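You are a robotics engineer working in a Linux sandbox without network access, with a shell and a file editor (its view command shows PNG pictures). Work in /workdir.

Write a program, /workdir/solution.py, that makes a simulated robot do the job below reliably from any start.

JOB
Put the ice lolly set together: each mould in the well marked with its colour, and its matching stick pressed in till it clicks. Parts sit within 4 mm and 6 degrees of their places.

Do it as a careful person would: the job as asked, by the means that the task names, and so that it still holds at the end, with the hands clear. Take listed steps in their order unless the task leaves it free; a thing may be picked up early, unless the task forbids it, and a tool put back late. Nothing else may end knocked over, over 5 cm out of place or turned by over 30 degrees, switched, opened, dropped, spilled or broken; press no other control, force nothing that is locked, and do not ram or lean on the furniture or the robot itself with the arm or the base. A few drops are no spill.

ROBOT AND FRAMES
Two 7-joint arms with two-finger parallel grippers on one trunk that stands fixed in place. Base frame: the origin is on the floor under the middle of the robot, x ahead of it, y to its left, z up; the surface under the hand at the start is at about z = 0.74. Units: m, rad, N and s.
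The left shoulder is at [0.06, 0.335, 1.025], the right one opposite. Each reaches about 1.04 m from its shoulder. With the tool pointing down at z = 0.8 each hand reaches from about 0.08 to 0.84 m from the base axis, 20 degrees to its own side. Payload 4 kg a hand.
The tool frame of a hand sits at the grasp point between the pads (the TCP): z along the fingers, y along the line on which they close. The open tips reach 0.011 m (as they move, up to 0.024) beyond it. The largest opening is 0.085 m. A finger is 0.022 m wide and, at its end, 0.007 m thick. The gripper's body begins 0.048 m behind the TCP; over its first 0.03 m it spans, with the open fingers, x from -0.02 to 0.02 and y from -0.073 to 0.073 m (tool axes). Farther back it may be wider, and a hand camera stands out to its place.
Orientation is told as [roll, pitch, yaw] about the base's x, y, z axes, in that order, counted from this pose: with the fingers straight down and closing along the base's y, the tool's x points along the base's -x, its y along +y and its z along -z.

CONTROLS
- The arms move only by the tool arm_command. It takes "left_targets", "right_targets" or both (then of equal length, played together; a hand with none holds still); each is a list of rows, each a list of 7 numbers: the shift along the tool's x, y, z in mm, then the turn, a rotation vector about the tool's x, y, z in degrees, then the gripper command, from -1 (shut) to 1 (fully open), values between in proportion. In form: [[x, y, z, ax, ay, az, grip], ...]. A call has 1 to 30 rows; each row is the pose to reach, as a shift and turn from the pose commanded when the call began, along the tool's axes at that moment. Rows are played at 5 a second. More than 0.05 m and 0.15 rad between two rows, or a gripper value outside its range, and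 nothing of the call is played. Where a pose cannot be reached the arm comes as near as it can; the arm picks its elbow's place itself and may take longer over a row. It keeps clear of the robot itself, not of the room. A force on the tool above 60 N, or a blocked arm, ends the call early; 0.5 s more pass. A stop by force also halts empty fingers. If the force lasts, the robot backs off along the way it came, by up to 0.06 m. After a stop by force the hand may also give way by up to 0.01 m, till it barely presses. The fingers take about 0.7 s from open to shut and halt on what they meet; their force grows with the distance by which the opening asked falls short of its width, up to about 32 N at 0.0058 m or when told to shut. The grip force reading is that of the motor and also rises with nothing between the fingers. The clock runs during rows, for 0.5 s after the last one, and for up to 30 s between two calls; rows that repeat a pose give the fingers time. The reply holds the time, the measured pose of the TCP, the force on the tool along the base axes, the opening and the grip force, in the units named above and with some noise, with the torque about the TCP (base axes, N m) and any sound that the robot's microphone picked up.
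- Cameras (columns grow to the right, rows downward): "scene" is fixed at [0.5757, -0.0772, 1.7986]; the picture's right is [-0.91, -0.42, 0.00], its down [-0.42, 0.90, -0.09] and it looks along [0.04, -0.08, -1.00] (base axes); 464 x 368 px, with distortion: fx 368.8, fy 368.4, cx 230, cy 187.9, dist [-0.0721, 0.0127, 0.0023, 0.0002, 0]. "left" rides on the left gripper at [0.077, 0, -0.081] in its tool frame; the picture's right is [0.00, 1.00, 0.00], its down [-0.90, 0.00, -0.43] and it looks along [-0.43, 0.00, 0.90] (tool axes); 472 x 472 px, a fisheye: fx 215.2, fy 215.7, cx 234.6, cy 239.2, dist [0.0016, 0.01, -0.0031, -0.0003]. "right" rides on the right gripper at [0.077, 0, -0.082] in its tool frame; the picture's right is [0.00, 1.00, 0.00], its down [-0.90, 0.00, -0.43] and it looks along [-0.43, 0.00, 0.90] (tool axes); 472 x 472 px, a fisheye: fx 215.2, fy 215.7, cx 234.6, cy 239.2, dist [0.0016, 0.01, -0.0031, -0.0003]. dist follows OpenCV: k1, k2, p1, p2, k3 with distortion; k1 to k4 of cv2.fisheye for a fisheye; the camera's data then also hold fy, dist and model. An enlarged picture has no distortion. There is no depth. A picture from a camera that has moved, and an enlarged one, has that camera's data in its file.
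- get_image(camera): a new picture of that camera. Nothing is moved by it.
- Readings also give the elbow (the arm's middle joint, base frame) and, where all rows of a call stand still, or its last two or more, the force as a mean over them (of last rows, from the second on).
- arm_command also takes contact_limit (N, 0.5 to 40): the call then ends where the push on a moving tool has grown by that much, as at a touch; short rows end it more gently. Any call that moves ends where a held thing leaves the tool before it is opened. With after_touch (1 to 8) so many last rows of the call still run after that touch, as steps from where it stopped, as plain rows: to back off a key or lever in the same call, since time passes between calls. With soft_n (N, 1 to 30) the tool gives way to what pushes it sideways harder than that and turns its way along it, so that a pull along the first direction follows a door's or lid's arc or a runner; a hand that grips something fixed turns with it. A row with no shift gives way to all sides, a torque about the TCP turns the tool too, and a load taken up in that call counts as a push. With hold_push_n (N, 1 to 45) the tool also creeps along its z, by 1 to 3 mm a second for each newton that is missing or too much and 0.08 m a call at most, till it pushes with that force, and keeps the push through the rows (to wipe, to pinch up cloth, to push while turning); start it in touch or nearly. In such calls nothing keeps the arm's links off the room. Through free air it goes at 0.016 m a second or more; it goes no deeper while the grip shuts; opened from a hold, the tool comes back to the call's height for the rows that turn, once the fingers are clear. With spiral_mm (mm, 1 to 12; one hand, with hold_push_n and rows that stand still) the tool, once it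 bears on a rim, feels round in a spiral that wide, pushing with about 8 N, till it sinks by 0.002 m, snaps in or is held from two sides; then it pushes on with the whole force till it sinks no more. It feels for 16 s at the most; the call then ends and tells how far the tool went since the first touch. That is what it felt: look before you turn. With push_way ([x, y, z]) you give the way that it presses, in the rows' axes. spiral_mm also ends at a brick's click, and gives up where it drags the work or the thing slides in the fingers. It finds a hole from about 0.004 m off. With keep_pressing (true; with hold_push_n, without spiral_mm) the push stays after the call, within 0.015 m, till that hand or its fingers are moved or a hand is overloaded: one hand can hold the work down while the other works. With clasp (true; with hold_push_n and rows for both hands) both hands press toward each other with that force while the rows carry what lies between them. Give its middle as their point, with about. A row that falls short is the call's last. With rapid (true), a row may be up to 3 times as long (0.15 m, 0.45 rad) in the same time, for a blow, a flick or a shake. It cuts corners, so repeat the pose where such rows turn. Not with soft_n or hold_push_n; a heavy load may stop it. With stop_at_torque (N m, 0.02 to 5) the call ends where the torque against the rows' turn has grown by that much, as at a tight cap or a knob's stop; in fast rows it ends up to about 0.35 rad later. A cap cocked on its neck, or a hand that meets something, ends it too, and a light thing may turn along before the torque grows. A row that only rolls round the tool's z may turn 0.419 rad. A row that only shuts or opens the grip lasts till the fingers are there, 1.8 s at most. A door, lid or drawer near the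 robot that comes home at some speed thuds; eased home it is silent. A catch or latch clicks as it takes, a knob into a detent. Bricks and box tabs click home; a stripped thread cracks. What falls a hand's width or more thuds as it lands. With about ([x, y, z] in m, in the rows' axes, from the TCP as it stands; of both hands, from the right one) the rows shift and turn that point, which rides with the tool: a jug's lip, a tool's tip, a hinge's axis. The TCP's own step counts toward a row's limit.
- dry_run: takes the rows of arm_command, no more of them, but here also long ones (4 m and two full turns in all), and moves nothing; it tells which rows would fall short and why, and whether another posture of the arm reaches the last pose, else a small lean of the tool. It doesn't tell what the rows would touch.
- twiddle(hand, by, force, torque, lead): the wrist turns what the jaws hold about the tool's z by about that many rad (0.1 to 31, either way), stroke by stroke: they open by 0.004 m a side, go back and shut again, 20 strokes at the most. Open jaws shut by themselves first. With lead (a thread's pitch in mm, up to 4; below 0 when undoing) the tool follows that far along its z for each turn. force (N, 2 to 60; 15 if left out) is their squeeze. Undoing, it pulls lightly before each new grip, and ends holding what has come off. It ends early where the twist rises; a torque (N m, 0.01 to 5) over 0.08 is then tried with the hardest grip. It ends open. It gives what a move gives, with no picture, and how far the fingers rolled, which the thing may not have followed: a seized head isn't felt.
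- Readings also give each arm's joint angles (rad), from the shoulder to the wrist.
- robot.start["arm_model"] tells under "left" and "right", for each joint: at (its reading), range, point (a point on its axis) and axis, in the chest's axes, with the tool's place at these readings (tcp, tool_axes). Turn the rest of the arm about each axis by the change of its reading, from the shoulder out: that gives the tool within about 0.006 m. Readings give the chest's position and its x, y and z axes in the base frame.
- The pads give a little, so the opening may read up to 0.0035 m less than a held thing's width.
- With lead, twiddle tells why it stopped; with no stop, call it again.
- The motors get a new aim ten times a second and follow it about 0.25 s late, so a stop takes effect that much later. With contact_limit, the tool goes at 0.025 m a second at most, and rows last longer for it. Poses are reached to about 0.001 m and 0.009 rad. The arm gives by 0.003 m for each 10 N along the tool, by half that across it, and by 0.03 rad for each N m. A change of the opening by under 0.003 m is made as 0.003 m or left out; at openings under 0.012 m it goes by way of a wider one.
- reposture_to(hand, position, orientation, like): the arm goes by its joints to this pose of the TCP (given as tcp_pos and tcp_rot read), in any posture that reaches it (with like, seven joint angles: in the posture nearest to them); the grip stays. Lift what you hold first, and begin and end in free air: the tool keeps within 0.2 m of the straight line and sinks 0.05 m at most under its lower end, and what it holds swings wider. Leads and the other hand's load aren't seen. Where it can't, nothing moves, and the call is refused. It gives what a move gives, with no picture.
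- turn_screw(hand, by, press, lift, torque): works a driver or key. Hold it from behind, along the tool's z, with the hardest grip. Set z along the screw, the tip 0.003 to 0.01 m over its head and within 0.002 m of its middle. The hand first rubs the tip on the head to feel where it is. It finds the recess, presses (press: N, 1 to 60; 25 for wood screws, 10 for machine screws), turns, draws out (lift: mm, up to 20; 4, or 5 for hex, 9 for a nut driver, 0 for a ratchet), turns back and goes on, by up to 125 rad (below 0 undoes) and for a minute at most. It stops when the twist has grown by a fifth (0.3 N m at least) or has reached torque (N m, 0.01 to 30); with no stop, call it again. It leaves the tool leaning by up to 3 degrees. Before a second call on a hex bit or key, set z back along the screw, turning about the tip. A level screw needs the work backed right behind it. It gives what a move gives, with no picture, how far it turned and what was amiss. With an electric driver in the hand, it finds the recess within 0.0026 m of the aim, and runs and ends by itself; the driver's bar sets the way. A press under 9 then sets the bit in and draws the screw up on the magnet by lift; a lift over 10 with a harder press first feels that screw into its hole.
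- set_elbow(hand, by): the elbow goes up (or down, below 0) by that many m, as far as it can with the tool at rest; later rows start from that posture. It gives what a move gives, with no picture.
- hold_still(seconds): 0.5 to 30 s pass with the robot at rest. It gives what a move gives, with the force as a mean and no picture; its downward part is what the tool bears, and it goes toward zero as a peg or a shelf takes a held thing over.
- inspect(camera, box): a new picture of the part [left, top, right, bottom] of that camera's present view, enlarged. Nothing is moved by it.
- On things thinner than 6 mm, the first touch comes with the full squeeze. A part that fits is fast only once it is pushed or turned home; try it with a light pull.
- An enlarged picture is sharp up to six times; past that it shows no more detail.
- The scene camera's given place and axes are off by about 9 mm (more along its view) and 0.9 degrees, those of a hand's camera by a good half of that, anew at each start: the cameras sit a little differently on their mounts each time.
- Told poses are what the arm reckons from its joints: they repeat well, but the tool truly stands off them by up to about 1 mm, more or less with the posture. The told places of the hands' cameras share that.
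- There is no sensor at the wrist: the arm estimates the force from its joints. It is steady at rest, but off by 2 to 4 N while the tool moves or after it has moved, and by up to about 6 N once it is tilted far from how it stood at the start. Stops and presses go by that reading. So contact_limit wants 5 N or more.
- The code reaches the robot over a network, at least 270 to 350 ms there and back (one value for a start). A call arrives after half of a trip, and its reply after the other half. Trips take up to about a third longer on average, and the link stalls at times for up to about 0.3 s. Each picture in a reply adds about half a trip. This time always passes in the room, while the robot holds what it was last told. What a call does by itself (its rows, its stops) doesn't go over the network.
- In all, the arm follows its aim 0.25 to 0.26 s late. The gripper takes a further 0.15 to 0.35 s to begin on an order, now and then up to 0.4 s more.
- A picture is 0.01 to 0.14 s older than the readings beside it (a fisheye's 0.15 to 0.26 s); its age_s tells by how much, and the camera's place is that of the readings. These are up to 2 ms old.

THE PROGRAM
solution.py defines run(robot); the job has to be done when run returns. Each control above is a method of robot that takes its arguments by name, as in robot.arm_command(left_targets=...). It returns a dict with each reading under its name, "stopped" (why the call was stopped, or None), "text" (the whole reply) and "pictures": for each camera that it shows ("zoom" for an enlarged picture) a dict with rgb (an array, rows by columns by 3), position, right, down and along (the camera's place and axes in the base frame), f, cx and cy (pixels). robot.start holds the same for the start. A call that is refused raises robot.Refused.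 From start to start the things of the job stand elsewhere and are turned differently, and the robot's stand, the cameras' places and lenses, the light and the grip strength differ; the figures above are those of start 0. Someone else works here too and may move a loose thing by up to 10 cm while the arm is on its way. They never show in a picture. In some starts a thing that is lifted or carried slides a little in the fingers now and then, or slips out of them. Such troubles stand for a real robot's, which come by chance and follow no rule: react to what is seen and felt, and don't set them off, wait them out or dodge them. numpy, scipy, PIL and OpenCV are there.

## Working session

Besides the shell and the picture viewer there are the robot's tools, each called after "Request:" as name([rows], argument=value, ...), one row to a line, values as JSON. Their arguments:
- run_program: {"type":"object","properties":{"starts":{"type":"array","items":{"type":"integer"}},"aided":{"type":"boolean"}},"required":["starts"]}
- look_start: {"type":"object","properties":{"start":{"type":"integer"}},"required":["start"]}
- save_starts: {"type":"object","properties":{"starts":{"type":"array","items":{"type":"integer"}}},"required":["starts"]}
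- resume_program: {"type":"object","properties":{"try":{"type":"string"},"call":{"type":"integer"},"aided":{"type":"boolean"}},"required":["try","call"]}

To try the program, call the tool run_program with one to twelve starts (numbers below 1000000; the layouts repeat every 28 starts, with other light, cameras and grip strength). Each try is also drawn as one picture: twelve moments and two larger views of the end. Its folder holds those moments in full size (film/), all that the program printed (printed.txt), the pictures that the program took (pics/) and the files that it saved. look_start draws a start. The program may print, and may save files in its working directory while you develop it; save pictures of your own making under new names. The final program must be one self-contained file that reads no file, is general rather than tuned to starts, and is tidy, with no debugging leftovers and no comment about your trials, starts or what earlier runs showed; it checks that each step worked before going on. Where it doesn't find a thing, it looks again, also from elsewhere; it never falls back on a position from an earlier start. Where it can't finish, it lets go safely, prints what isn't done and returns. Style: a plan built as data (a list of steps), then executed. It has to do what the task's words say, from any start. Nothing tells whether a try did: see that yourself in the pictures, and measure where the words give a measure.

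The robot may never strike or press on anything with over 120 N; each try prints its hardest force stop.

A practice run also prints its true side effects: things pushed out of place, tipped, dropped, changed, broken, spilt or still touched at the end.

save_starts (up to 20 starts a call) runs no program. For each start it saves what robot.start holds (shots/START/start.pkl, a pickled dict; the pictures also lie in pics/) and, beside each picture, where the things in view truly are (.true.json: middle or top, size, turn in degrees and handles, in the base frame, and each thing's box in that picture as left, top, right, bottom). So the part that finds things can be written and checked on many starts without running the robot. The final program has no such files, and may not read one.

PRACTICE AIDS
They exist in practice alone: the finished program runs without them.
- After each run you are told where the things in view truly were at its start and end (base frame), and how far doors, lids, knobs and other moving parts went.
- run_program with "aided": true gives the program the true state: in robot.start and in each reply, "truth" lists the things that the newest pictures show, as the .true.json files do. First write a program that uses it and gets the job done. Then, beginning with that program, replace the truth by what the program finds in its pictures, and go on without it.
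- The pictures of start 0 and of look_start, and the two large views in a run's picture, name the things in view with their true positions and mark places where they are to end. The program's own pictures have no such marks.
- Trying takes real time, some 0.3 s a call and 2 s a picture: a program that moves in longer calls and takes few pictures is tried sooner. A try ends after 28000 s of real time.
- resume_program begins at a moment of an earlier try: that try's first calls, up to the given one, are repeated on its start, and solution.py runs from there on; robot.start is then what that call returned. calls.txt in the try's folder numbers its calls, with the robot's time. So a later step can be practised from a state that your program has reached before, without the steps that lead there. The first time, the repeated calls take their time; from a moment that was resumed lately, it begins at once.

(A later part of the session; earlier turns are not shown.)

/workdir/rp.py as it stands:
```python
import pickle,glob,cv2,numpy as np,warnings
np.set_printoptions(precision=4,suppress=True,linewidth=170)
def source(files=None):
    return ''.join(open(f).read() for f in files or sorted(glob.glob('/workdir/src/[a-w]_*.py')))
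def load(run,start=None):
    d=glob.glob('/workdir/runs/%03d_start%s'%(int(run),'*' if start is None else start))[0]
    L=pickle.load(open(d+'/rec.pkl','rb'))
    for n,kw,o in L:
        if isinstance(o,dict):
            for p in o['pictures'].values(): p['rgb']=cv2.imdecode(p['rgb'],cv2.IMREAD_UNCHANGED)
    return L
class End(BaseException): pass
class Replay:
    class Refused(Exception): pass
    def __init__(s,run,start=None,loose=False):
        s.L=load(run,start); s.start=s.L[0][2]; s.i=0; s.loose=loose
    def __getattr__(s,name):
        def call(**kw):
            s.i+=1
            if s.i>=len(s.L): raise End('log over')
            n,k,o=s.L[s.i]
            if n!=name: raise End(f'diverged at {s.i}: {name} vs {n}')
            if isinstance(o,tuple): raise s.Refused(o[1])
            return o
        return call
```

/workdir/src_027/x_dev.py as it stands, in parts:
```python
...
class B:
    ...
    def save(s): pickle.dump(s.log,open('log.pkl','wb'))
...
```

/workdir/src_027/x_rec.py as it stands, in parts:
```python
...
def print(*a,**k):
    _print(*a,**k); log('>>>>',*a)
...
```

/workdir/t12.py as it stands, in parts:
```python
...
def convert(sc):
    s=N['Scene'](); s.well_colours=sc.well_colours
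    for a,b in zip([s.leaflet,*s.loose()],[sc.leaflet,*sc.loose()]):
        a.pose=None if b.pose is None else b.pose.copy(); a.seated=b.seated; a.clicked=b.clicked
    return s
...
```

Request:
run_program(starts=[936575,564698,580771,416412,191713,175969,522816,667164,520085,739305,795318,392434], aided=false)

```text
start 936575: the program ran to its end; ended at 1604 s after 776 calls; force stops 0; side effects: none; picture: runs/027_start936575/film.png
truly, at the start (base frame, m): lolly stand middle [0.724, -0.343, 0.76], turned -4.0 degrees; red lolly mould middle [0.553, -0.219, 0.782], turned -65.0 degrees; orange lolly mould middle [0.546, -0.474, 0.782], turned -178.0 degrees; yellow lolly mould middle [0.691, -0.146, 0.782], turned 126.0 degrees; green lolly mould middle [0.525, -0.289, 0.782], turned -98.0 degrees; blue lolly mould middle [0.411, -0.366, 0.782], turned -4.0 degrees; purple lolly mould middle [0.555, -0.402, 0.782], turned -10.0 degrees; red lolly stick middle [0.683, -0.522, 0.76], turned 111.0 degrees; orange lolly stick middle [0.677, -0.031, 0.76], turned 27.0 degrees; yellow lolly stick middle [0.35, 0.168, 0.76], turned -8.0 degrees; green lolly stick middle [0.365, -0.549, 0.76], turned -109.0 degrees; blue lolly stick middle [0.586, -0.822, 0.76], turned 33.0 degrees; purple lolly stick middle [0.791, 0.187, 0.76], turned -69.0 degrees; stick holder middle [0.56, 0.2, 0.772], turned -90.0 degrees; stick holder middle [0.56, -0.68, 0.772], turned -90.0 degrees
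truly, at the end (base frame, m): lolly stand middle [0.725, -0.343, 0.76], turned -4.0 degrees; red lolly mould middle [0.648, -0.368, 0.786], turned -4.0 degrees; orange lolly mould middle [0.723, -0.374, 0.786], turned 176.0 degrees; yellow lolly mould middle [0.797, -0.378, 0.786], turned 176.0 degrees; green lolly mould middle [0.653, -0.302, 0.786], turned -4.0 degrees; blue lolly mould middle [0.728, -0.307, 0.786], turned 176.0 degrees; purple lolly mould middle [0.802, -0.312, 0.786], turned -4.0 degrees; red lolly stick middle [0.649, -0.368, 0.819], turned 176.0 degrees; orange lolly stick middle [0.724, -0.374, 0.82], turned 176.0 degrees; yellow lolly stick middle [0.798, -0.378, 0.819], turned 176.0 degrees; green lolly stick middle [0.653, -0.302, 0.819], turned -4.0 degrees; blue lolly stick middle [0.729, -0.307, 0.819], turned 176.0 degrees; purple lolly stick middle [0.802, -0.312, 0.819], turned -5.0 degrees; stick holder middle [0.56, -0.68, 0.772], turned -90.0 degrees
seat mould orange: the orange mould slipped out of the fingers
seat stick green: the green stick slipped out of the fingers
seat stick red: the red stick slipped out of the fingers
All moulds are in their wells, and all sticks clicked in.

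start 564698: the program ran to its end; ended at 1440 s after 660 calls; force stops 0; side effects: none; picture: runs/027_start564698/film.png
truly, at the start (base frame, m): lolly stand middle [0.606, -0.125, 0.76], turned 94.0 degrees; red lolly mould middle [0.744, -0.194, 0.782], turned 73.0 degrees; orange lolly mould middle [0.65, -0.307, 0.782], turned -63.0 degrees; yellow lolly mould middle [0.517, -0.366, 0.782], turned 45.0 degrees; green lolly mould middle [0.62, 0.066, 0.782], turned -117.0 degrees; blue lolly mould middle [0.754, -0.111, 0.782], turned -99.0 degrees; purple lolly mould middle [0.456, 0.031, 0.782], turned 68.0 degrees; red lolly stick middle [0.58, -0.441, 0.76], turned 90.0 degrees; orange lolly stick middle [0.705, 0.279, 0.76], turned -90.0 degrees; yellow lolly stick middle [0.573, 0.187, 0.76], turned -84.0 degrees; green lolly stick middle [0.642, -0.643, 0.76], turned -100.0 degrees; blue lolly stick middle [0.715, -0.489, 0.76], turned 77.0 degrees; purple lolly stick middle [0.404, 0.265, 0.76], turned -88.0 degrees; stick holder middle [0.61, 0.35, 0.772], turned -90.0 degrees; stick holder middle [0.61, -0.53, 0.772], turned -90.0 degrees
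truly, at the end (base frame, m): lolly stand middle [0.607, -0.125, 0.76], turned 94.0 degrees; red lolly mould middle [0.643, -0.197, 0.786], turned 94.0 degrees; orange lolly mould middle [0.636, -0.122, 0.786], turned 94.0 degrees; yellow lolly mould middle [0.631, -0.047, 0.786], turned 94.0 degrees; green lolly mould middle [0.577, -0.202, 0.786], turned -86.0 degrees; blue lolly mould middle [0.571, -0.128, 0.786], turned -86.0 degrees; purple lolly mould middle [0.566, -0.053, 0.786], turned 94.0 degrees; red lolly stick middle [0.643, -0.198, 0.819], turned 94.0 degrees; orange lolly stick middle [0.636, -0.122, 0.819], turned 94.0 degrees; yellow lolly stick middle [0.631, -0.047, 0.819], turned 95.0 degrees; green lolly stick middle [0.577, -0.203, 0.819], turned 95.0 degrees; blue lolly stick middle [0.571, -0.129, 0.819], turned 94.0 degrees; purple lolly stick middle [0.566, -0.054, 0.819], turned 95.0 degrees; stick holder middle [0.61, -0.53, 0.772], turned -90.0 degrees
All moulds are in their wells, and all sticks clicked in.

start 580771: the program ran to its end; ended at 1331 s after 612 calls; force stops 0; side effects: none; picture: runs/027_start580771/film.png
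truly, at the start (base frame, m): lolly stand middle [0.498, -0.217, 0.76], turned 164.0 degrees; red lolly mould middle [0.749, 0.031, 0.782], turned -104.0 degrees; orange lolly mould middle [0.714, -0.133, 0.782], turned -54.0 degrees; yellow lolly mould middle [0.56, -0.511, 0.782], turned 118.0 degrees; green lolly mould middle [0.675, -0.333, 0.782], turned -158.0 degrees; blue lolly mould middle [0.84, 0.143, 0.782], turned -82.0 degrees; purple lolly mould middle [0.744, -0.282, 0.782], turned -52.0 degrees; red lolly stick middle [0.718, -0.467, 0.76], turned 43.0 degrees; orange lolly stick middle [0.386, 0.0, 0.76], turned 110.0 degrees; yellow lolly stick middle [0.635, -0.052, 0.76], turned -79.0 degrees; green lolly stick middle [0.4, -0.584, 0.76], turned -87.0 degrees; blue lolly stick middle [0.485, -0.385, 0.76], turned -26.0 degrees; purple lolly stick middle [0.602, 0.072, 0.76], turned -26.0 degrees; stick holder middle [0.61, 0.2, 0.772], turned -90.0 degrees; stick holder middle [0.61, -0.68, 0.772], turned -90.0 degrees
truly, at the end (base frame, m): lolly stand middle [0.498, -0.217, 0.76], turned 164.0 degrees; red lolly mould middle [0.579, -0.209, 0.786], turned 164.0 degrees; orange lolly mould middle [0.507, -0.188, 0.786], turned -16.0 degrees; yellow lolly mould middle [0.435, -0.167, 0.786], turned 164.0 degrees; green lolly mould middle [0.56, -0.272, 0.786], turned 164.0 degrees; blue lolly mould middle [0.488, -0.252, 0.786], turned 164.0 degrees; purple lolly mould middle [0.416, -0.231, 0.786], turned 165.0 degrees; red lolly stick middle [0.58, -0.209, 0.819], turned -16.0 degrees; orange lolly stick middle [0.507, -0.188, 0.819], turned -16.0 degrees; yellow lolly stick middle [0.435, -0.168, 0.819], turned -16.0 degrees; green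 lolly stick middle [0.561, -0.272, 0.819], turned 165.0 degrees; blue lolly stick middle [0.489, -0.252, 0.819], turned 164.0 degrees; purple lolly stick middle [0.416, -0.231, 0.819], turned -16.0 degrees; stick holder middle [0.61, -0.68, 0.772], turned -90.0 degrees
seat stick orange: the orange stick slipped out of the fingers
seat stick red: the red stick slipped out of the fingers
All moulds are in their wells, and all sticks clicked in.

start 416412: the program ran to its end; ended at 1520 s after 682 calls; force stops 0; side effects: none; picture: runs/027_start416412/film.png
truly, at the start (base frame, m): lolly stand middle [0.665, -0.087, 0.76], turned -157.0 degrees; red lolly mould middle [0.438, -0.19, 0.782], turned 171.0 degrees; orange lolly mould middle [0.726, -0.269, 0.782], turned 86.0 degrees; yellow lolly mould middle [0.506, -0.44, 0.782], turned -76.0 degrees; green lolly mould middle [0.607, 0.167, 0.782], turned 34.0 degrees; blue lolly mould middle [0.736, 0.102, 0.782], turned 3.0 degrees; purple lolly mould middle [0.67, -0.501, 0.782], turned -162.0 degrees; red lolly stick middle [0.471, -0.272, 0.76], turned 121.0 degrees; orange lolly stick middle [0.483, 0.384, 0.76], turned -18.0 degrees; yellow lolly stick middle [0.38, -0.066, 0.76], turned 95.0 degrees; green lolly stick middle [0.362, -0.476, 0.76], turned -43.0 degrees; blue lolly stick middle [0.743, -0.697, 0.76], turned 143.0 degrees; purple lolly stick middle [0.694, 0.405, 0.76], turned 52.0 degrees; stick holder middle [0.61, 0.3, 0.772], turned -90.0 degrees; stick holder middle [0.61, -0.58, 0.772], turned -90.0 degrees
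truly, at the end (base frame, m): lolly stand middle [0.667, -0.087, 0.76], turned -157.0 degrees; red lolly mould middle [0.724, -0.031, 0.786], turned 23.0 degrees; orange lolly mould middle [0.656, -0.06, 0.786], turned 23.0 degrees; yellow lolly mould middle [0.586, -0.089, 0.786], turned 23.0 degrees; green lolly mould middle [0.75, -0.092, 0.786], turned 23.0 degrees; blue lolly mould middle [0.681, -0.121, 0.786], turned 23.0 degrees; purple lolly mould middle [0.611, -0.149, 0.786], turned 22.0 degrees; red lolly stick middle [0.724, -0.031, 0.819], turned 23.0 degrees; orange lolly stick middle [0.656, -0.059, 0.819], turned -157.0 degrees; yellow lolly stick middle [0.586, -0.088, 0.819], turned 22.0 degrees; green lolly stick middle [0.751, -0.091, 0.819], turned 23.0 degrees; blue lolly stick middle [0.681, -0.12, 0.819], turned 22.0 degrees; purple lolly stick middle [0.611, -0.149, 0.819], turned 23.0 degrees; stick holder middle [0.61, -0.58, 0.772], turned -90.0 degrees
seat stick orange: the orange stick slipped out of the fingers
All moulds are in their wells, and all sticks clicked in.

start 191713: the program ran to its end; ended at 1128 s after 510 calls; force stops 0; side effects: none; picture: runs/027_start191713/film.png
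truly, at the start (base frame, m): lolly stand middle [0.595, -0.09, 0.76], turned -84.0 degrees; red lolly mould middle [0.458, -0.105, 0.782], turned 25.0 degrees; orange lolly mould middle [0.393, -0.391, 0.782], turned 67.0 degrees; yellow lolly mould middle [0.492, -0.372, 0.782], turned -151.0 degrees; green lolly mould middle [0.741, -0.132, 0.782], turned 43.0 degrees; blue lolly mould middle [0.363, 0.003, 0.782], turned 18.0 degrees; purple lolly mould middle [0.565, -0.422, 0.782], turned -166.0 degrees; red lolly stick middle [0.636, -0.313, 0.76], turned -60.0 degrees; orange lolly stick middle [0.508, 0.108, 0.76], turned -109.0 degrees; yellow lolly stick middle [0.41, 0.082, 0.76], turned -83.0 degrees; green lolly stick middle [0.525, -0.552, 0.76], turned -101.0 degrees; blue lolly stick middle [0.413, -0.703, 0.76], turned -119.0 degrees; purple lolly stick middle [0.649, 0.139, 0.76], turned -55.0 degrees; stick holder middle [0.56, 0.25, 0.772], turned -90.0 degrees; stick holder middle [0.56, -0.63, 0.772], turned -90.0 degrees
truly, at the end (base frame, m): lolly stand middle [0.596, -0.09, 0.76], turned -84.0 degrees; red lolly mould middle [0.559, -0.019, 0.786], turned -84.0 degrees; orange lolly mould middle [0.567, -0.093, 0.786], turned 96.0 degrees; yellow lolly mould middle [0.574, -0.167, 0.786], turned 96.0 degrees; green lolly mould middle [0.624, -0.011, 0.786], turned 96.0 degrees; blue lolly mould middle [0.632, -0.087, 0.786], turned 96.0 degrees; purple lolly mould middle [0.64, -0.162, 0.786], turned -84.0 degrees; red lolly stick middle [0.559, -0.019, 0.819], turned 96.0 degrees; orange lolly stick middle [0.567, -0.092, 0.819], turned 96.0 degrees; yellow lolly stick middle [0.574, -0.167, 0.819], turned 95.0 degrees; green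 lolly stick middle [0.624, -0.011, 0.819], turned 95.0 degrees; blue lolly stick middle [0.632, -0.087, 0.819], turned 96.0 degrees; purple lolly stick middle [0.64, -0.162, 0.819], turned 96.0 degrees; stick holder middle [0.56, -0.63, 0.772], turned -90.0 degrees
All moulds are in their wells, and all sticks clicked in.

start 175969: the program ran to its end; ended at 1411 s after 638 calls; force stops 0; side effects: none; picture: runs/027_start175969/film.png
truly, at the start (base frame, m): lolly stand middle [0.469, -0.095, 0.76], turned -169.0 degrees; red lolly mould middle [0.784, 0.039, 0.782], turned 89.0 degrees; orange lolly mould middle [0.604, -0.257, 0.782], turned -16.0 degrees; yellow lolly mould middle [0.7, -0.279, 0.782], turned 70.0 degrees; green lolly mould middle [0.653, 0.048, 0.782], turned 81.0 degrees; blue lolly mould middle [0.659, -0.121, 0.782], turned 41.0 degrees; purple lolly mould middle [0.448, 0.057, 0.782], turned -8.0 degrees; red lolly stick middle [0.503, -0.277, 0.76], turned 9.0 degrees; orange lolly stick middle [0.558, 0.171, 0.76], turned -82.0 degrees; yellow lolly stick middle [0.733, 0.309, 0.76], turned -90.0 degrees; green lolly stick middle [0.757, -0.379, 0.76], turned 133.0 degrees; blue lolly stick middle [0.384, -0.346, 0.76], turned 40.0 degrees; purple lolly stick middle [0.647, 0.453, 0.76], turned -171.0 degrees; stick holder middle [0.56, 0.35, 0.772], turned -90.0 degrees; stick holder middle [0.56, -0.53, 0.772], turned -90.0 degrees
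truly, at the end (base frame, m): lolly stand middle [0.47, -0.095, 0.76], turned -169.0 degrees; red lolly mould middle [0.537, -0.052, 0.786], turned -169.0 degrees; orange lolly mould middle [0.464, -0.065, 0.786], turned 10.0 degrees; yellow lolly mould middle [0.39, -0.079, 0.786], turned 11.0 degrees; green lolly mould middle [0.55, -0.117, 0.786], turned 11.0 degrees; blue lolly mould middle [0.477, -0.13, 0.786], turned 11.0 degrees; purple lolly mould middle [0.403, -0.145, 0.786], turned 11.0 degrees; red lolly stick middle [0.538, -0.052, 0.819], turned -169.0 degrees; orange lolly stick middle [0.464, -0.065, 0.819], turned -169.0 degrees; yellow lolly stick middle [0.39, -0.079, 0.819], turned -169.0 degrees; green lolly stick middle [0.55, -0.117, 0.819], turned -169.0 degrees; blue lolly stick middle [0.476, -0.13, 0.819], turned -169.0 degrees; purple lolly stick middle [0.403, -0.145, 0.819], turned -169.0 degrees; stick holder middle [0.56, -0.53, 0.772], turned -90.0 degrees
seat stick yellow: the yellow stick slipped out of the fingers
seat stick orange: the orange stick slipped out of the fingers
All moulds are in their wells, and all sticks clicked in.

start 522816: the program ran to its end; ended at 1410 s after 636 calls; force stops 0; side effects: none; picture: runs/027_start522816/film.png
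truly, at the start (base frame, m): lolly stand middle [0.467, -0.156, 0.76], turned 154.0 degrees; red lolly mould middle [0.377, 0.015, 0.782], turned 57.0 degrees; orange lolly mould middle [0.784, -0.23, 0.782], turned 145.0 degrees; yellow lolly mould middle [0.684, -0.009, 0.782], turned 162.0 degrees; green lolly mould middle [0.517, 0.14, 0.782], turned -79.0 degrees; blue lolly mould middle [0.597, 0.041, 0.782], turned 44.0 degrees; purple lolly mould middle [0.713, -0.201, 0.782], turned -49.0 degrees; red lolly stick middle [0.777, -0.39, 0.76], turned 77.0 degrees; orange lolly stick middle [0.784, 0.192, 0.76], turned -88.0 degrees; yellow lolly stick middle [0.822, 0.02, 0.76], turned 164.0 degrees; green lolly stick middle [0.516, -0.467, 0.76], turned 170.0 degrees; blue lolly stick middle [0.62, -0.358, 0.76], turned 45.0 degrees; purple lolly stick middle [0.63, 0.175, 0.76], turned -173.0 degrees; stick holder middle [0.66, 0.3, 0.772], turned -90.0 degrees
truly, at the end (base frame, m): lolly stand middle [0.467, -0.156, 0.76], turned 154.0 degrees; red lolly mould middle [0.548, -0.162, 0.786], turned -26.0 degrees; orange lolly mould middle [0.48, -0.128, 0.786], turned 154.0 degrees; yellow lolly mould middle [0.413, -0.096, 0.786], turned 154.0 degrees; green lolly mould middle [0.519, -0.22, 0.786], turned 155.0 degrees; blue lolly mould middle [0.451, -0.188, 0.786], turned 154.0 degrees; purple lolly mould middle [0.384, -0.155, 0.786], turned 154.0 degrees; red lolly stick middle [0.548, -0.162, 0.819], turned -26.0 degrees; orange lolly stick middle [0.481, -0.128, 0.819], turned -26.0 degrees; yellow lolly stick middle [0.414, -0.096, 0.819], turned -26.0 degrees; green lolly stick middle [0.519, -0.22, 0.819], turned 155.0 degrees; blue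 lolly stick middle [0.452, -0.188, 0.819], turned -26.0 degrees; purple lolly stick middle [0.384, -0.156, 0.819], turned -26.0 degrees
All moulds are in their wells, and all sticks clicked in.

start 667164: the program ran to its end; ended at 1403 s after 622 calls; force stops 0; side effects: none; picture: runs/027_start667164/film.png
truly, at the start (base frame, m): lolly stand middle [0.559, -0.091, 0.76], turned -89.0 degrees; red lolly mould middle [0.755, 0.047, 0.782], turned 133.0 degrees; orange lolly mould middle [0.318, -0.399, 0.782], turned 12.0 degrees; yellow lolly mould middle [0.674, -0.053, 0.782], turned 58.0 degrees; green lolly mould middle [0.486, 0.087, 0.782], turned -7.0 degrees; blue lolly mould middle [0.388, 0.218, 0.782], turned -23.0 degrees; purple lolly mould middle [0.401, -0.184, 0.782], turned -99.0 degrees; red lolly stick middle [0.371, -0.28, 0.76], turned -72.0 degrees; orange lolly stick middle [0.579, 0.159, 0.76], turned -104.0 degrees; yellow lolly stick middle [0.555, 0.472, 0.76], turned -149.0 degrees; green lolly stick middle [0.652, -0.288, 0.76], turned 93.0 degrees; blue lolly stick middle [0.422, -0.403, 0.76], turned -90.0 degrees; purple lolly stick middle [0.42, 0.368, 0.76], turned 148.0 degrees; stick holder middle [0.56, 0.35, 0.772], turned -90.0 degrees
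truly, at the end (base frame, m): lolly stand middle [0.56, -0.092, 0.76], turned -89.0 degrees; red lolly mould middle [0.528, -0.018, 0.786], turned 91.0 degrees; orange lolly mould middle [0.53, -0.092, 0.786], turned -89.0 degrees; yellow lolly mould middle [0.531, -0.168, 0.786], turned 91.0 degrees; green lolly mould middle [0.595, -0.017, 0.786], turned -89.0 degrees; blue lolly mould middle [0.596, -0.092, 0.786], turned 91.0 degrees; purple lolly mould middle [0.597, -0.167, 0.786], turned -89.0 degrees; red lolly stick middle [0.528, -0.018, 0.819], turned 90.0 degrees; orange lolly stick middle [0.53, -0.091, 0.819], turned 91.0 degrees; yellow lolly stick middle [0.531, -0.169, 0.819], turned 91.0 degrees; green lolly stick middle [0.595, -0.017, 0.819], turned 91.0 degrees; blue lolly stick middle [0.596, -0.093, 0.819], turned 91.0 degrees; purple lolly stick middle [0.597, -0.168, 0.819], turned 91.0 degrees; stick holder middle [0.56, -0.53, 0.772], turned -90.0 degrees
All moulds are in their wells, and all sticks clicked in.

start 520085: the program ran to its end; ended at 1620 s after 769 calls; force stops 0; side effects: none; picture: runs/027_start520085/film.png
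truly, at the start (base frame, m): lolly stand middle [0.466, -0.371, 0.76], turned -110.0 degrees; red lolly mould middle [0.534, -0.187, 0.782], turned 110.0 degrees; orange lolly mould middle [0.4, -0.569, 0.782], turned 86.0 degrees; yellow lolly mould middle [0.691, -0.305, 0.782], turned -92.0 degrees; green lolly mould middle [0.623, -0.038, 0.782], turned -64.0 degrees; blue lolly mould middle [0.492, 0.069, 0.782], turned -116.0 degrees; purple lolly mould middle [0.662, -0.235, 0.782], turned 131.0 degrees; red lolly stick middle [0.7, -0.393, 0.76], turned -87.0 degrees; orange lolly stick middle [0.432, -0.114, 0.76], turned 64.0 degrees; yellow lolly stick middle [0.336, 0.094, 0.76], turned -91.0 degrees; green lolly stick middle [0.773, -0.663, 0.76], turned 20.0 degrees; blue lolly stick middle [0.672, -0.506, 0.76], turned -89.0 degrees; purple lolly stick middle [0.592, 0.313, 0.76], turned 169.0 degrees; stick holder middle [0.56, 0.2, 0.772], turned -90.0 degrees; stick holder middle [0.56, -0.68, 0.772], turned -90.0 degrees
truly, at the end (base frame, m): lolly stand middle [0.467, -0.371, 0.76], turned -111.0 degrees; red lolly mould middle [0.466, -0.289, 0.786], turned 69.0 degrees; orange lolly mould middle [0.44, -0.36, 0.786], turned 69.0 degrees; yellow lolly mould middle [0.414, -0.43, 0.786], turned -111.0 degrees; green lolly mould middle [0.527, -0.313, 0.786], turned -110.0 degrees; blue lolly mould middle [0.501, -0.383, 0.786], turned -111.0 degrees; purple lolly mould middle [0.475, -0.453, 0.786], turned -111.0 degrees; red lolly stick middle [0.465, -0.29, 0.819], turned 69.0 degrees; orange lolly stick middle [0.44, -0.36, 0.819], turned -111.0 degrees; yellow lolly stick middle [0.414, -0.43, 0.819], turned -110.0 degrees; green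 lolly stick middle [0.527, -0.313, 0.819], turned 70.0 degrees; blue lolly stick middle [0.501, -0.384, 0.819], turned 69.0 degrees; purple lolly stick middle [0.475, -0.453, 0.819], turned 70.0 degrees; stick holder middle [0.56, -0.68, 0.772], turned -90.0 degrees
seat stick yellow: there is no free way for the right arm
All moulds are in their wells, and all sticks clicked in.

start 739305: the program ran to its end; ended at 1318 s after 600 calls; force stops 0; side effects: none; picture: runs/027_start739305/film.png
truly, at the start (base frame, m): lolly stand middle [0.666, -0.167, 0.76], turned 29.0 degrees; red lolly mould middle [0.756, 0.009, 0.782], turned 4.0 degrees; orange lolly mould middle [0.62, -0.421, 0.782], turned 37.0 degrees; yellow lolly mould middle [0.406, -0.222, 0.782], turned -81.0 degrees; green lolly mould middle [0.642, 0.168, 0.782], turned -170.0 degrees; blue lolly mould middle [0.438, -0.034, 0.782], turned -121.0 degrees; purple lolly mould middle [0.666, -0.33, 0.782], turned 11.0 degrees; red lolly stick middle [0.541, -0.659, 0.76], turned -95.0 degrees; orange lolly stick middle [0.53, 0.397, 0.76], turned 54.0 degrees; yellow lolly stick middle [0.507, 0.106, 0.76], turned 139.0 degrees; green lolly stick middle [0.767, -0.478, 0.76], turned -16.0 degrees; blue lolly stick middle [0.483, -0.426, 0.76], turned 72.0 degrees; purple lolly stick middle [0.648, 0.022, 0.76], turned 109.0 degrees; stick holder middle [0.61, 0.3, 0.772], turned -90.0 degrees; stick holder middle [0.61, -0.58, 0.772], turned -90.0 degrees
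truly, at the end (base frame, m): lolly stand middle [0.666, -0.167, 0.76], turned 29.0 degrees; red lolly mould middle [0.615, -0.229, 0.786], turned 29.0 degrees; orange lolly mould middle [0.681, -0.194, 0.786], turned 29.0 degrees; yellow lolly mould middle [0.747, -0.158, 0.786], turned 29.0 degrees; green lolly mould middle [0.584, -0.171, 0.786], turned -152.0 degrees; blue lolly mould middle [0.649, -0.135, 0.786], turned -151.0 degrees; purple lolly mould middle [0.715, -0.1, 0.786], turned 29.0 degrees; red lolly stick middle [0.615, -0.229, 0.819], turned 29.0 degrees; orange lolly stick middle [0.682, -0.193, 0.819], turned 29.0 degrees; yellow lolly stick middle [0.747, -0.158, 0.819], turned 29.0 degrees; green lolly stick middle [0.584, -0.171, 0.819], turned 28.0 degrees; blue lolly stick middle [0.65, -0.135, 0.819], turned 28.0 degrees; purple lolly stick middle [0.715, -0.1, 0.819], turned 29.0 degrees; stick holder middle [0.61, -0.58, 0.772], turned -90.0 degrees
All moulds are in their wells, and all sticks clicked in.

start 795318: the program ran to its end; ended at 1275 s after 582 calls; force stops 0; side effects: none; picture: runs/027_start795318/film.png
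truly, at the start (base frame, m): lolly stand middle [0.695, -0.128, 0.76], turned 87.0 degrees; red lolly mould middle [0.567, -0.007, 0.782], turned 12.0 degrees; orange lolly mould middle [0.505, -0.238, 0.782], turned 11.0 degrees; yellow lolly mould middle [0.483, -0.151, 0.782], turned -56.0 degrees; green lolly mould middle [0.621, 0.218, 0.782], turned -76.0 degrees; blue lolly mould middle [0.766, 0.196, 0.782], turned 114.0 degrees; purple lolly mould middle [0.563, -0.139, 0.782], turned -45.0 degrees; red lolly stick middle [0.514, -0.341, 0.76], turned 91.0 degrees; orange lolly stick middle [0.517, 0.316, 0.76], turned 104.0 degrees; yellow lolly stick middle [0.456, 0.202, 0.76], turned -4.0 degrees; green lolly stick middle [0.481, -0.62, 0.76], turned -90.0 degrees; blue lolly stick middle [0.356, -0.387, 0.76], turned 92.0 degrees; purple lolly stick middle [0.349, 0.009, 0.76], turned 25.0 degrees; stick holder middle [0.56, -0.53, 0.772], turned -90.0 degrees; stick holder middle [0.499, 0.386, 0.772], turned -80.0 degrees
truly, at the end (base frame, m): lolly stand middle [0.696, -0.127, 0.76], turned 87.0 degrees; red lolly mould middle [0.722, -0.203, 0.786], turned 87.0 degrees; orange lolly mould middle [0.726, -0.129, 0.786], turned 87.0 degrees; yellow lolly mould middle [0.729, -0.053, 0.786], turned -92.0 degrees; green lolly mould middle [0.656, -0.199, 0.786], turned -93.0 degrees; blue lolly mould middle [0.66, -0.125, 0.786], turned 87.0 degrees; purple lolly mould middle [0.664, -0.049, 0.786], turned -93.0 degrees; red lolly stick middle [0.722, -0.203, 0.819], turned 87.0 degrees; orange lolly stick middle [0.726, -0.129, 0.819], turned 87.0 degrees; yellow lolly stick middle [0.729, -0.054, 0.819], turned 88.0 degrees; green lolly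 stick middle [0.656, -0.199, 0.819], turned 88.0 degrees; blue lolly stick middle [0.66, -0.125, 0.819], turned 87.0 degrees; purple lolly stick middle [0.664, -0.049, 0.819], turned 87.0 degrees; stick holder middle [0.56, -0.53, 0.772], turned -90.0 degrees; stick holder middle [0.499, 0.386, 0.772], turned -80.0 degrees
All moulds are in their wells, and all sticks clicked in.

start 392434: the program ran to its end; ended at 1484 s after 679 calls; force stops 0; side effects: none; picture: runs/027_start392434/film.png
truly, at the start (base frame, m): lolly stand middle [0.669, -0.172, 0.76], turned -76.0 degrees; red lolly mould middle [0.429, -0.154, 0.782], turned -139.0 degrees; orange lolly mould middle [0.756, -0.547, 0.782], turned 127.0 degrees; yellow lolly mould middle [0.451, -0.429, 0.782], turned -106.0 degrees; green lolly mould middle [0.728, -0.361, 0.782], turned 32.0 degrees; blue lolly mould middle [0.584, 0.09, 0.782], turned -178.0 degrees; purple lolly mould middle [0.376, -0.491, 0.782], turned 112.0 degrees; red lolly stick middle [0.588, -0.454, 0.76], turned -74.0 degrees; orange lolly stick middle [0.76, 0.049, 0.76], turned 27.0 degrees; yellow lolly stick middle [0.416, -0.058, 0.76], turned -83.0 degrees; green lolly stick middle [0.486, -0.606, 0.8], turned 54.0 degrees; blue lolly stick middle [0.813, -0.682, 0.76], turned 109.0 degrees; purple lolly stick middle [0.446, 0.252, 0.76], turned 162.0 degrees; stick holder middle [0.584, -0.608, 0.772], turned -84.0 degrees; stick holder middle [0.61, 0.25, 0.772], turned -90.0 degrees
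truly, at the end (base frame, m): lolly stand middle [0.669, -0.172, 0.76], turned -76.0 degrees; red lolly mould middle [0.622, -0.108, 0.786], turned -76.0 degrees; orange lolly mould middle [0.641, -0.18, 0.786], turned -76.0 degrees; yellow lolly mould middle [0.659, -0.252, 0.786], turned -76.0 degrees; green lolly mould middle [0.686, -0.091, 0.786], turned 104.0 degrees; blue lolly mould middle [0.704, -0.164, 0.786], turned 104.0 degrees; purple lolly mould middle [0.723, -0.236, 0.786], turned -76.0 degrees; red lolly stick middle [0.622, -0.107, 0.819], turned 104.0 degrees; orange lolly stick middle [0.641, -0.18, 0.819], turned 104.0 degrees; yellow lolly stick middle [0.659, -0.252, 0.819], turned 104.0 degrees; green lolly stick middle [0.686, -0.091, 0.819], turned 104.0 degrees; blue lolly stick middle [0.704, -0.164, 0.819], turned 104.0 degrees; purple lolly stick middle [0.723, -0.235, 0.819], turned 104.0 degrees; stick holder middle [0.585, -0.608, 0.772], turned -84.0 degrees
All moulds are in their wells, and all sticks clicked in.
```

```bash
cd /workdir; ls runs/027_start936575 runs/027_start936575/film; head -5 runs/027_start936575/calls.txt; grep -ci "snap\|click" runs/027_start*/calls.txt; cat runs/027_start936575/printed.txt
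```

```text
runs/027_start936575:
calls.txt
film
film.png
pics
printed.txt
solution.py

runs/027_start936575/film:
00_0s.png
01_52s.png
02_94s.png
03_163s.png
04_271s.png
05_386s.png
06_591s.png
07_767s.png
08_945s.png
09_1164s.png
10_1362s.png
11_1604s.png
1 3.3 s arm_command
2 5.6 s reposture_to
3 7.8 s reposture_to
4 10.1 s reposture_to
5 11.5 s arm_command
runs/027_start175969/calls.txt:0
runs/027_start191713/calls.txt:0
runs/027_start392434/calls.txt:0
runs/027_start416412/calls.txt:0
runs/027_start520085/calls.txt:0
runs/027_start522816/calls.txt:0
runs/027_start564698/calls.txt:0
runs/027_start580771/calls.txt:0
runs/027_start667164/calls.txt:0
runs/027_start739305/calls.txt:0
runs/027_start795318/calls.txt:0
runs/027_start936575/calls.txt:0
seat mould orange: the orange mould slipped out of the fingers
seat stick green: the green stick slipped out of the fingers
seat stick red: the red stick slipped out of the fingers
All moulds are in their wells, and all sticks clicked in.
```

View /workdir/runs/027_start936575/film.png

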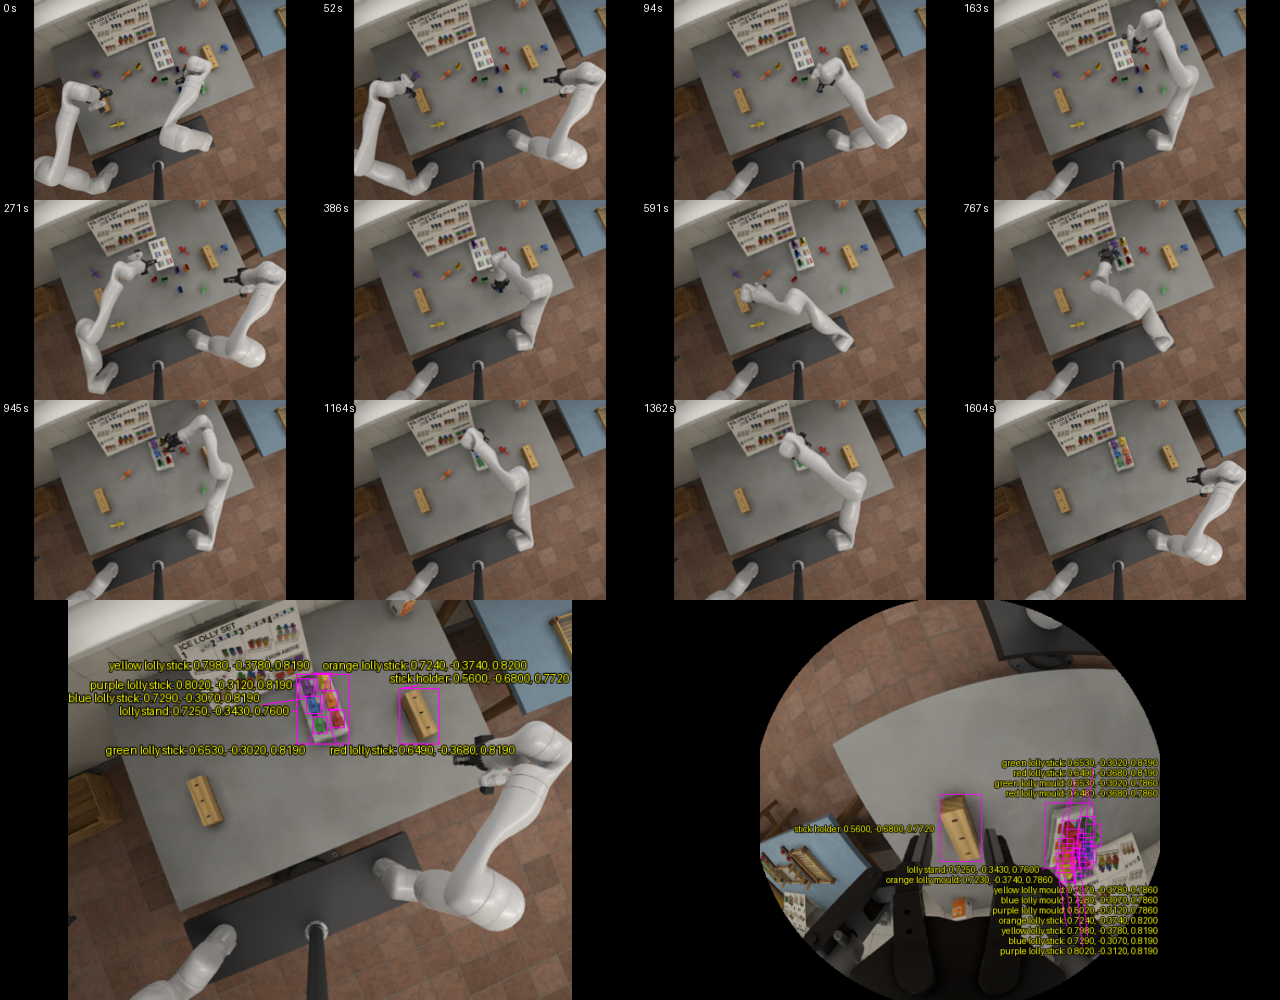

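```bash
cd /workdir && cat tru.py | head -30; python3 - <<'E'
import pickle,glob,numpy as np,collections
Z=[]
for f in sorted(glob.glob('/workdir/runs/020_*/rec.pkl'))[:12]:
    L=pickle.load(open(f,'rb'))
    last=[o for n,k,o in L if isinstance(o,dict) and o.get('truth')]
    T={}
    for o in last[-6:]:
        for t in o['truth']:
            T[t.get('name')]=t
    if not Z: print(list(T.values())[0])
    for n,t in T.items():
        if 'lolly stick' in str(n): Z.append((t.get('middle') or t.get('top'))[2])
print(sorted(collections.Counter(Z).items()))
E
ls runs/027_start936575/pics | tail -8
```

```text
import sys
from rp import *
run=sys.argv[1]; st=None
if ':' in run: run,st=run.split(':')
L=load(run,st); keys=sys.argv[2].split(','); last={}
a,b=map(int,sys.argv[3].split('-')) if len(sys.argv)>3 else (0,len(L))
for i in range(a,min(b+1,len(L))):
    o=L[i][2]
    if isinstance(o,dict):
        for t in o.get('truth',[]):
            if any(k in t['name'] for k in keys):
                v=np.r_[np.array(t['centre'])*1000,t['yaw'],t['tilt']]; n=t['name']+('L' if 'holder' in t['name'] and v[1]>-200 else '')
                if n not in last or np.abs(v-last[n]).max()>1.5: print(i,n.replace('lolly ',''),v); last[n]=v
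{'name': 'lolly stand', 'centre': [0.696, -0.127, 0.76], 'size': [0.236, 0.136, 0.04], 'yaw': 87.0, 'tilt': 0, 'foot_top_z': [0.74, 0.78]}
822_zoom.json
822_zoom.png
825_right.json
825_right.png
829_right.json
829_right.png
834_right.json
834_right.pngTraceback (most recent call last):
  File "<stdin>", line 12, in <module>
TypeError: 'NoneType' object is not subscriptable
```

```bash
cd /workdir && python3 - <<'E'
import pickle,glob,numpy as np,collections
Z=[]
for f in sorted(glob.glob('/workdir/runs/020_*/rec.pkl')+glob.glob('/workdir/runs/017_*/rec.pkl')):
    L=pickle.load(open(f,'rb'))
    last=[o for n,k,o in L if isinstance(o,dict) and o.get('truth')]
    T={}
    for o in last[-6:]:
        for t in o['truth']: T[t['name']]=t
    for n,t in T.items():
        if 'lolly stick' in n:
            Z.append((t['centre'][2],tuple(t.get('foot_top_z',())),t['tilt']))
for k,v in sorted(collections.Counter(Z).items()): print(k,v)
E
python3 - <<'E'
from PIL import Image
ims=[Image.open('/workdir/runs/027_start936575/pics/%s.png'%n).convert('RGB') for n in ('822_zoom','825_right','829_right','834_right')]
W=Image.new('RGB',(1280,1280))
for i,im in enumerate(ims):
    if i: im=im.crop((130,90,350,310))
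    W.paste(im.resize((640,640),Image.LANCZOS),(i%2*640,i//2*640))
W.save('/workdir/v/a.png')
E
```

```text
(0.76, (0.729, 0.791), 106) 6
(0.81, (0.779, 0.841), 106) 1
(0.819, (0.767, 0.871), 0) 132
(0.819, (0.767, 0.871), 1) 3
(0.819, (0.767, 0.872), 1) 2
```

View /workdir/v/a.png

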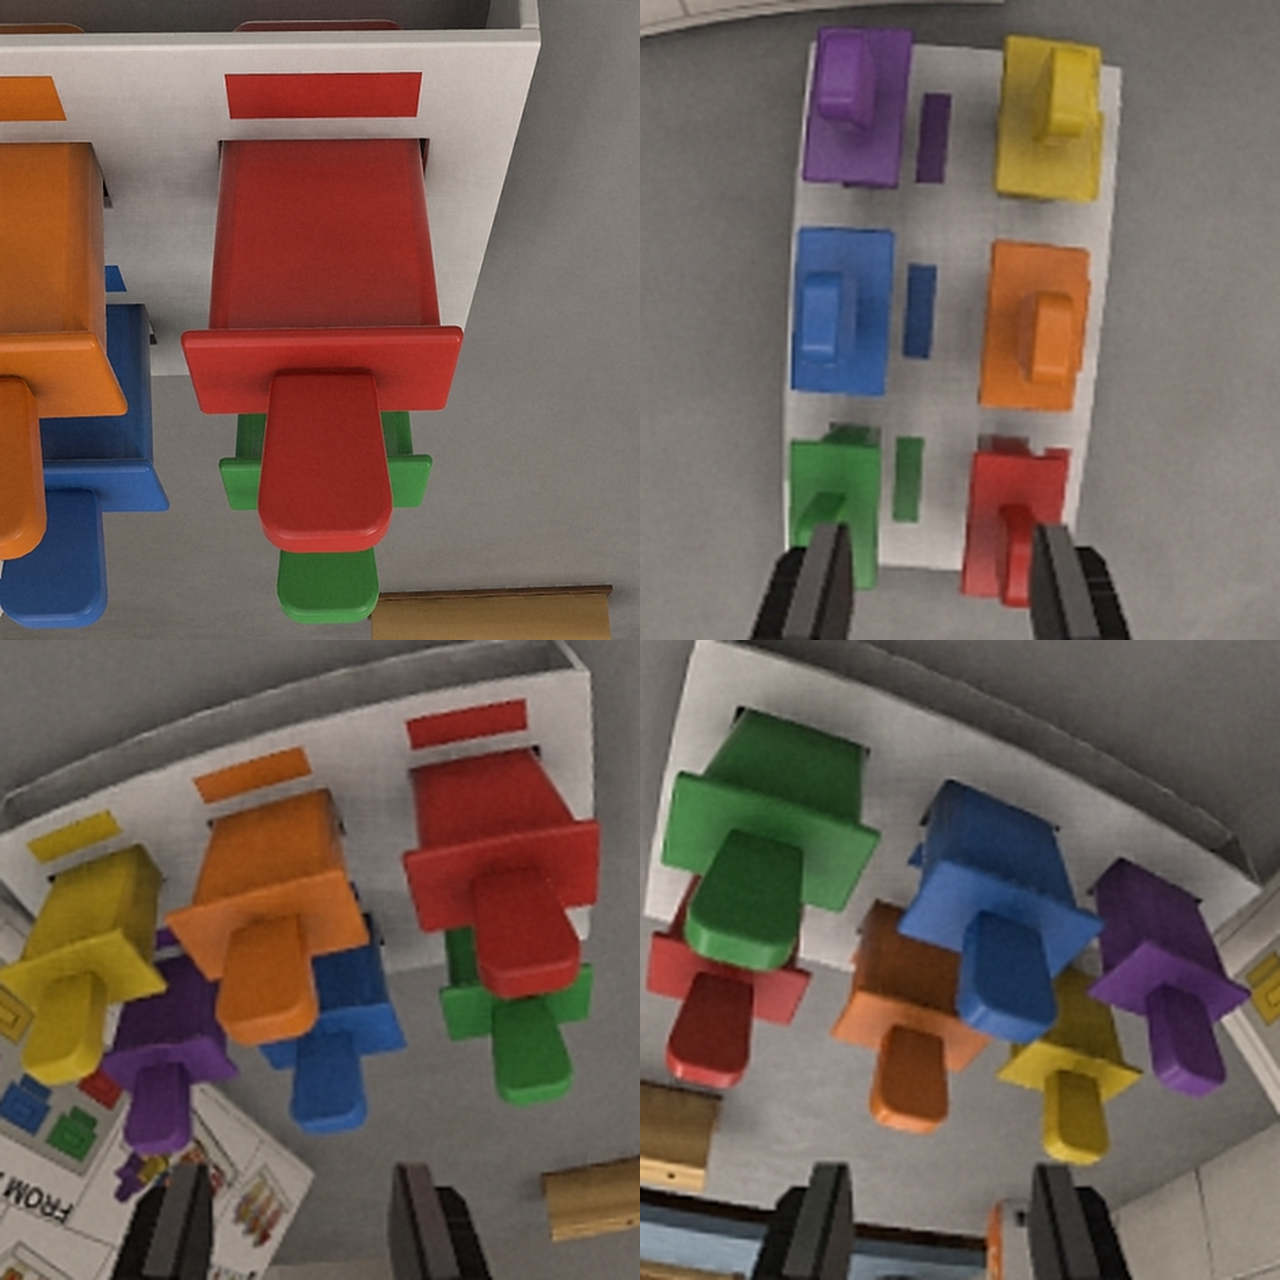

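```bash
cd /workdir && cmp solution.py final_027.py && python3 - <<'E'
import os,random
done={int(d.split('start')[1]) for d in os.listdir('/workdir/runs') if 'start' in d}
random.seed(28)
for L in ([1,2,4,5,7,9,10,11,12,15,16,18],[19,20,26,27,17,3,13,21,22,6,8,14]):
    out=[]
    for l in L:
        while (s:=28*random.randrange(2000,35000)+l) in done: pass
        out.append(s)
    print(out)
E
```

```text
[263257, 296102, 382708, 471441, 299131, 907629, 822230, 443027, 447452, 320811, 774720, 354890]
[296567, 400224, 425262, 107015, 802861, 496191, 183609, 230293, 827422, 633198, 293504, 379666]
```

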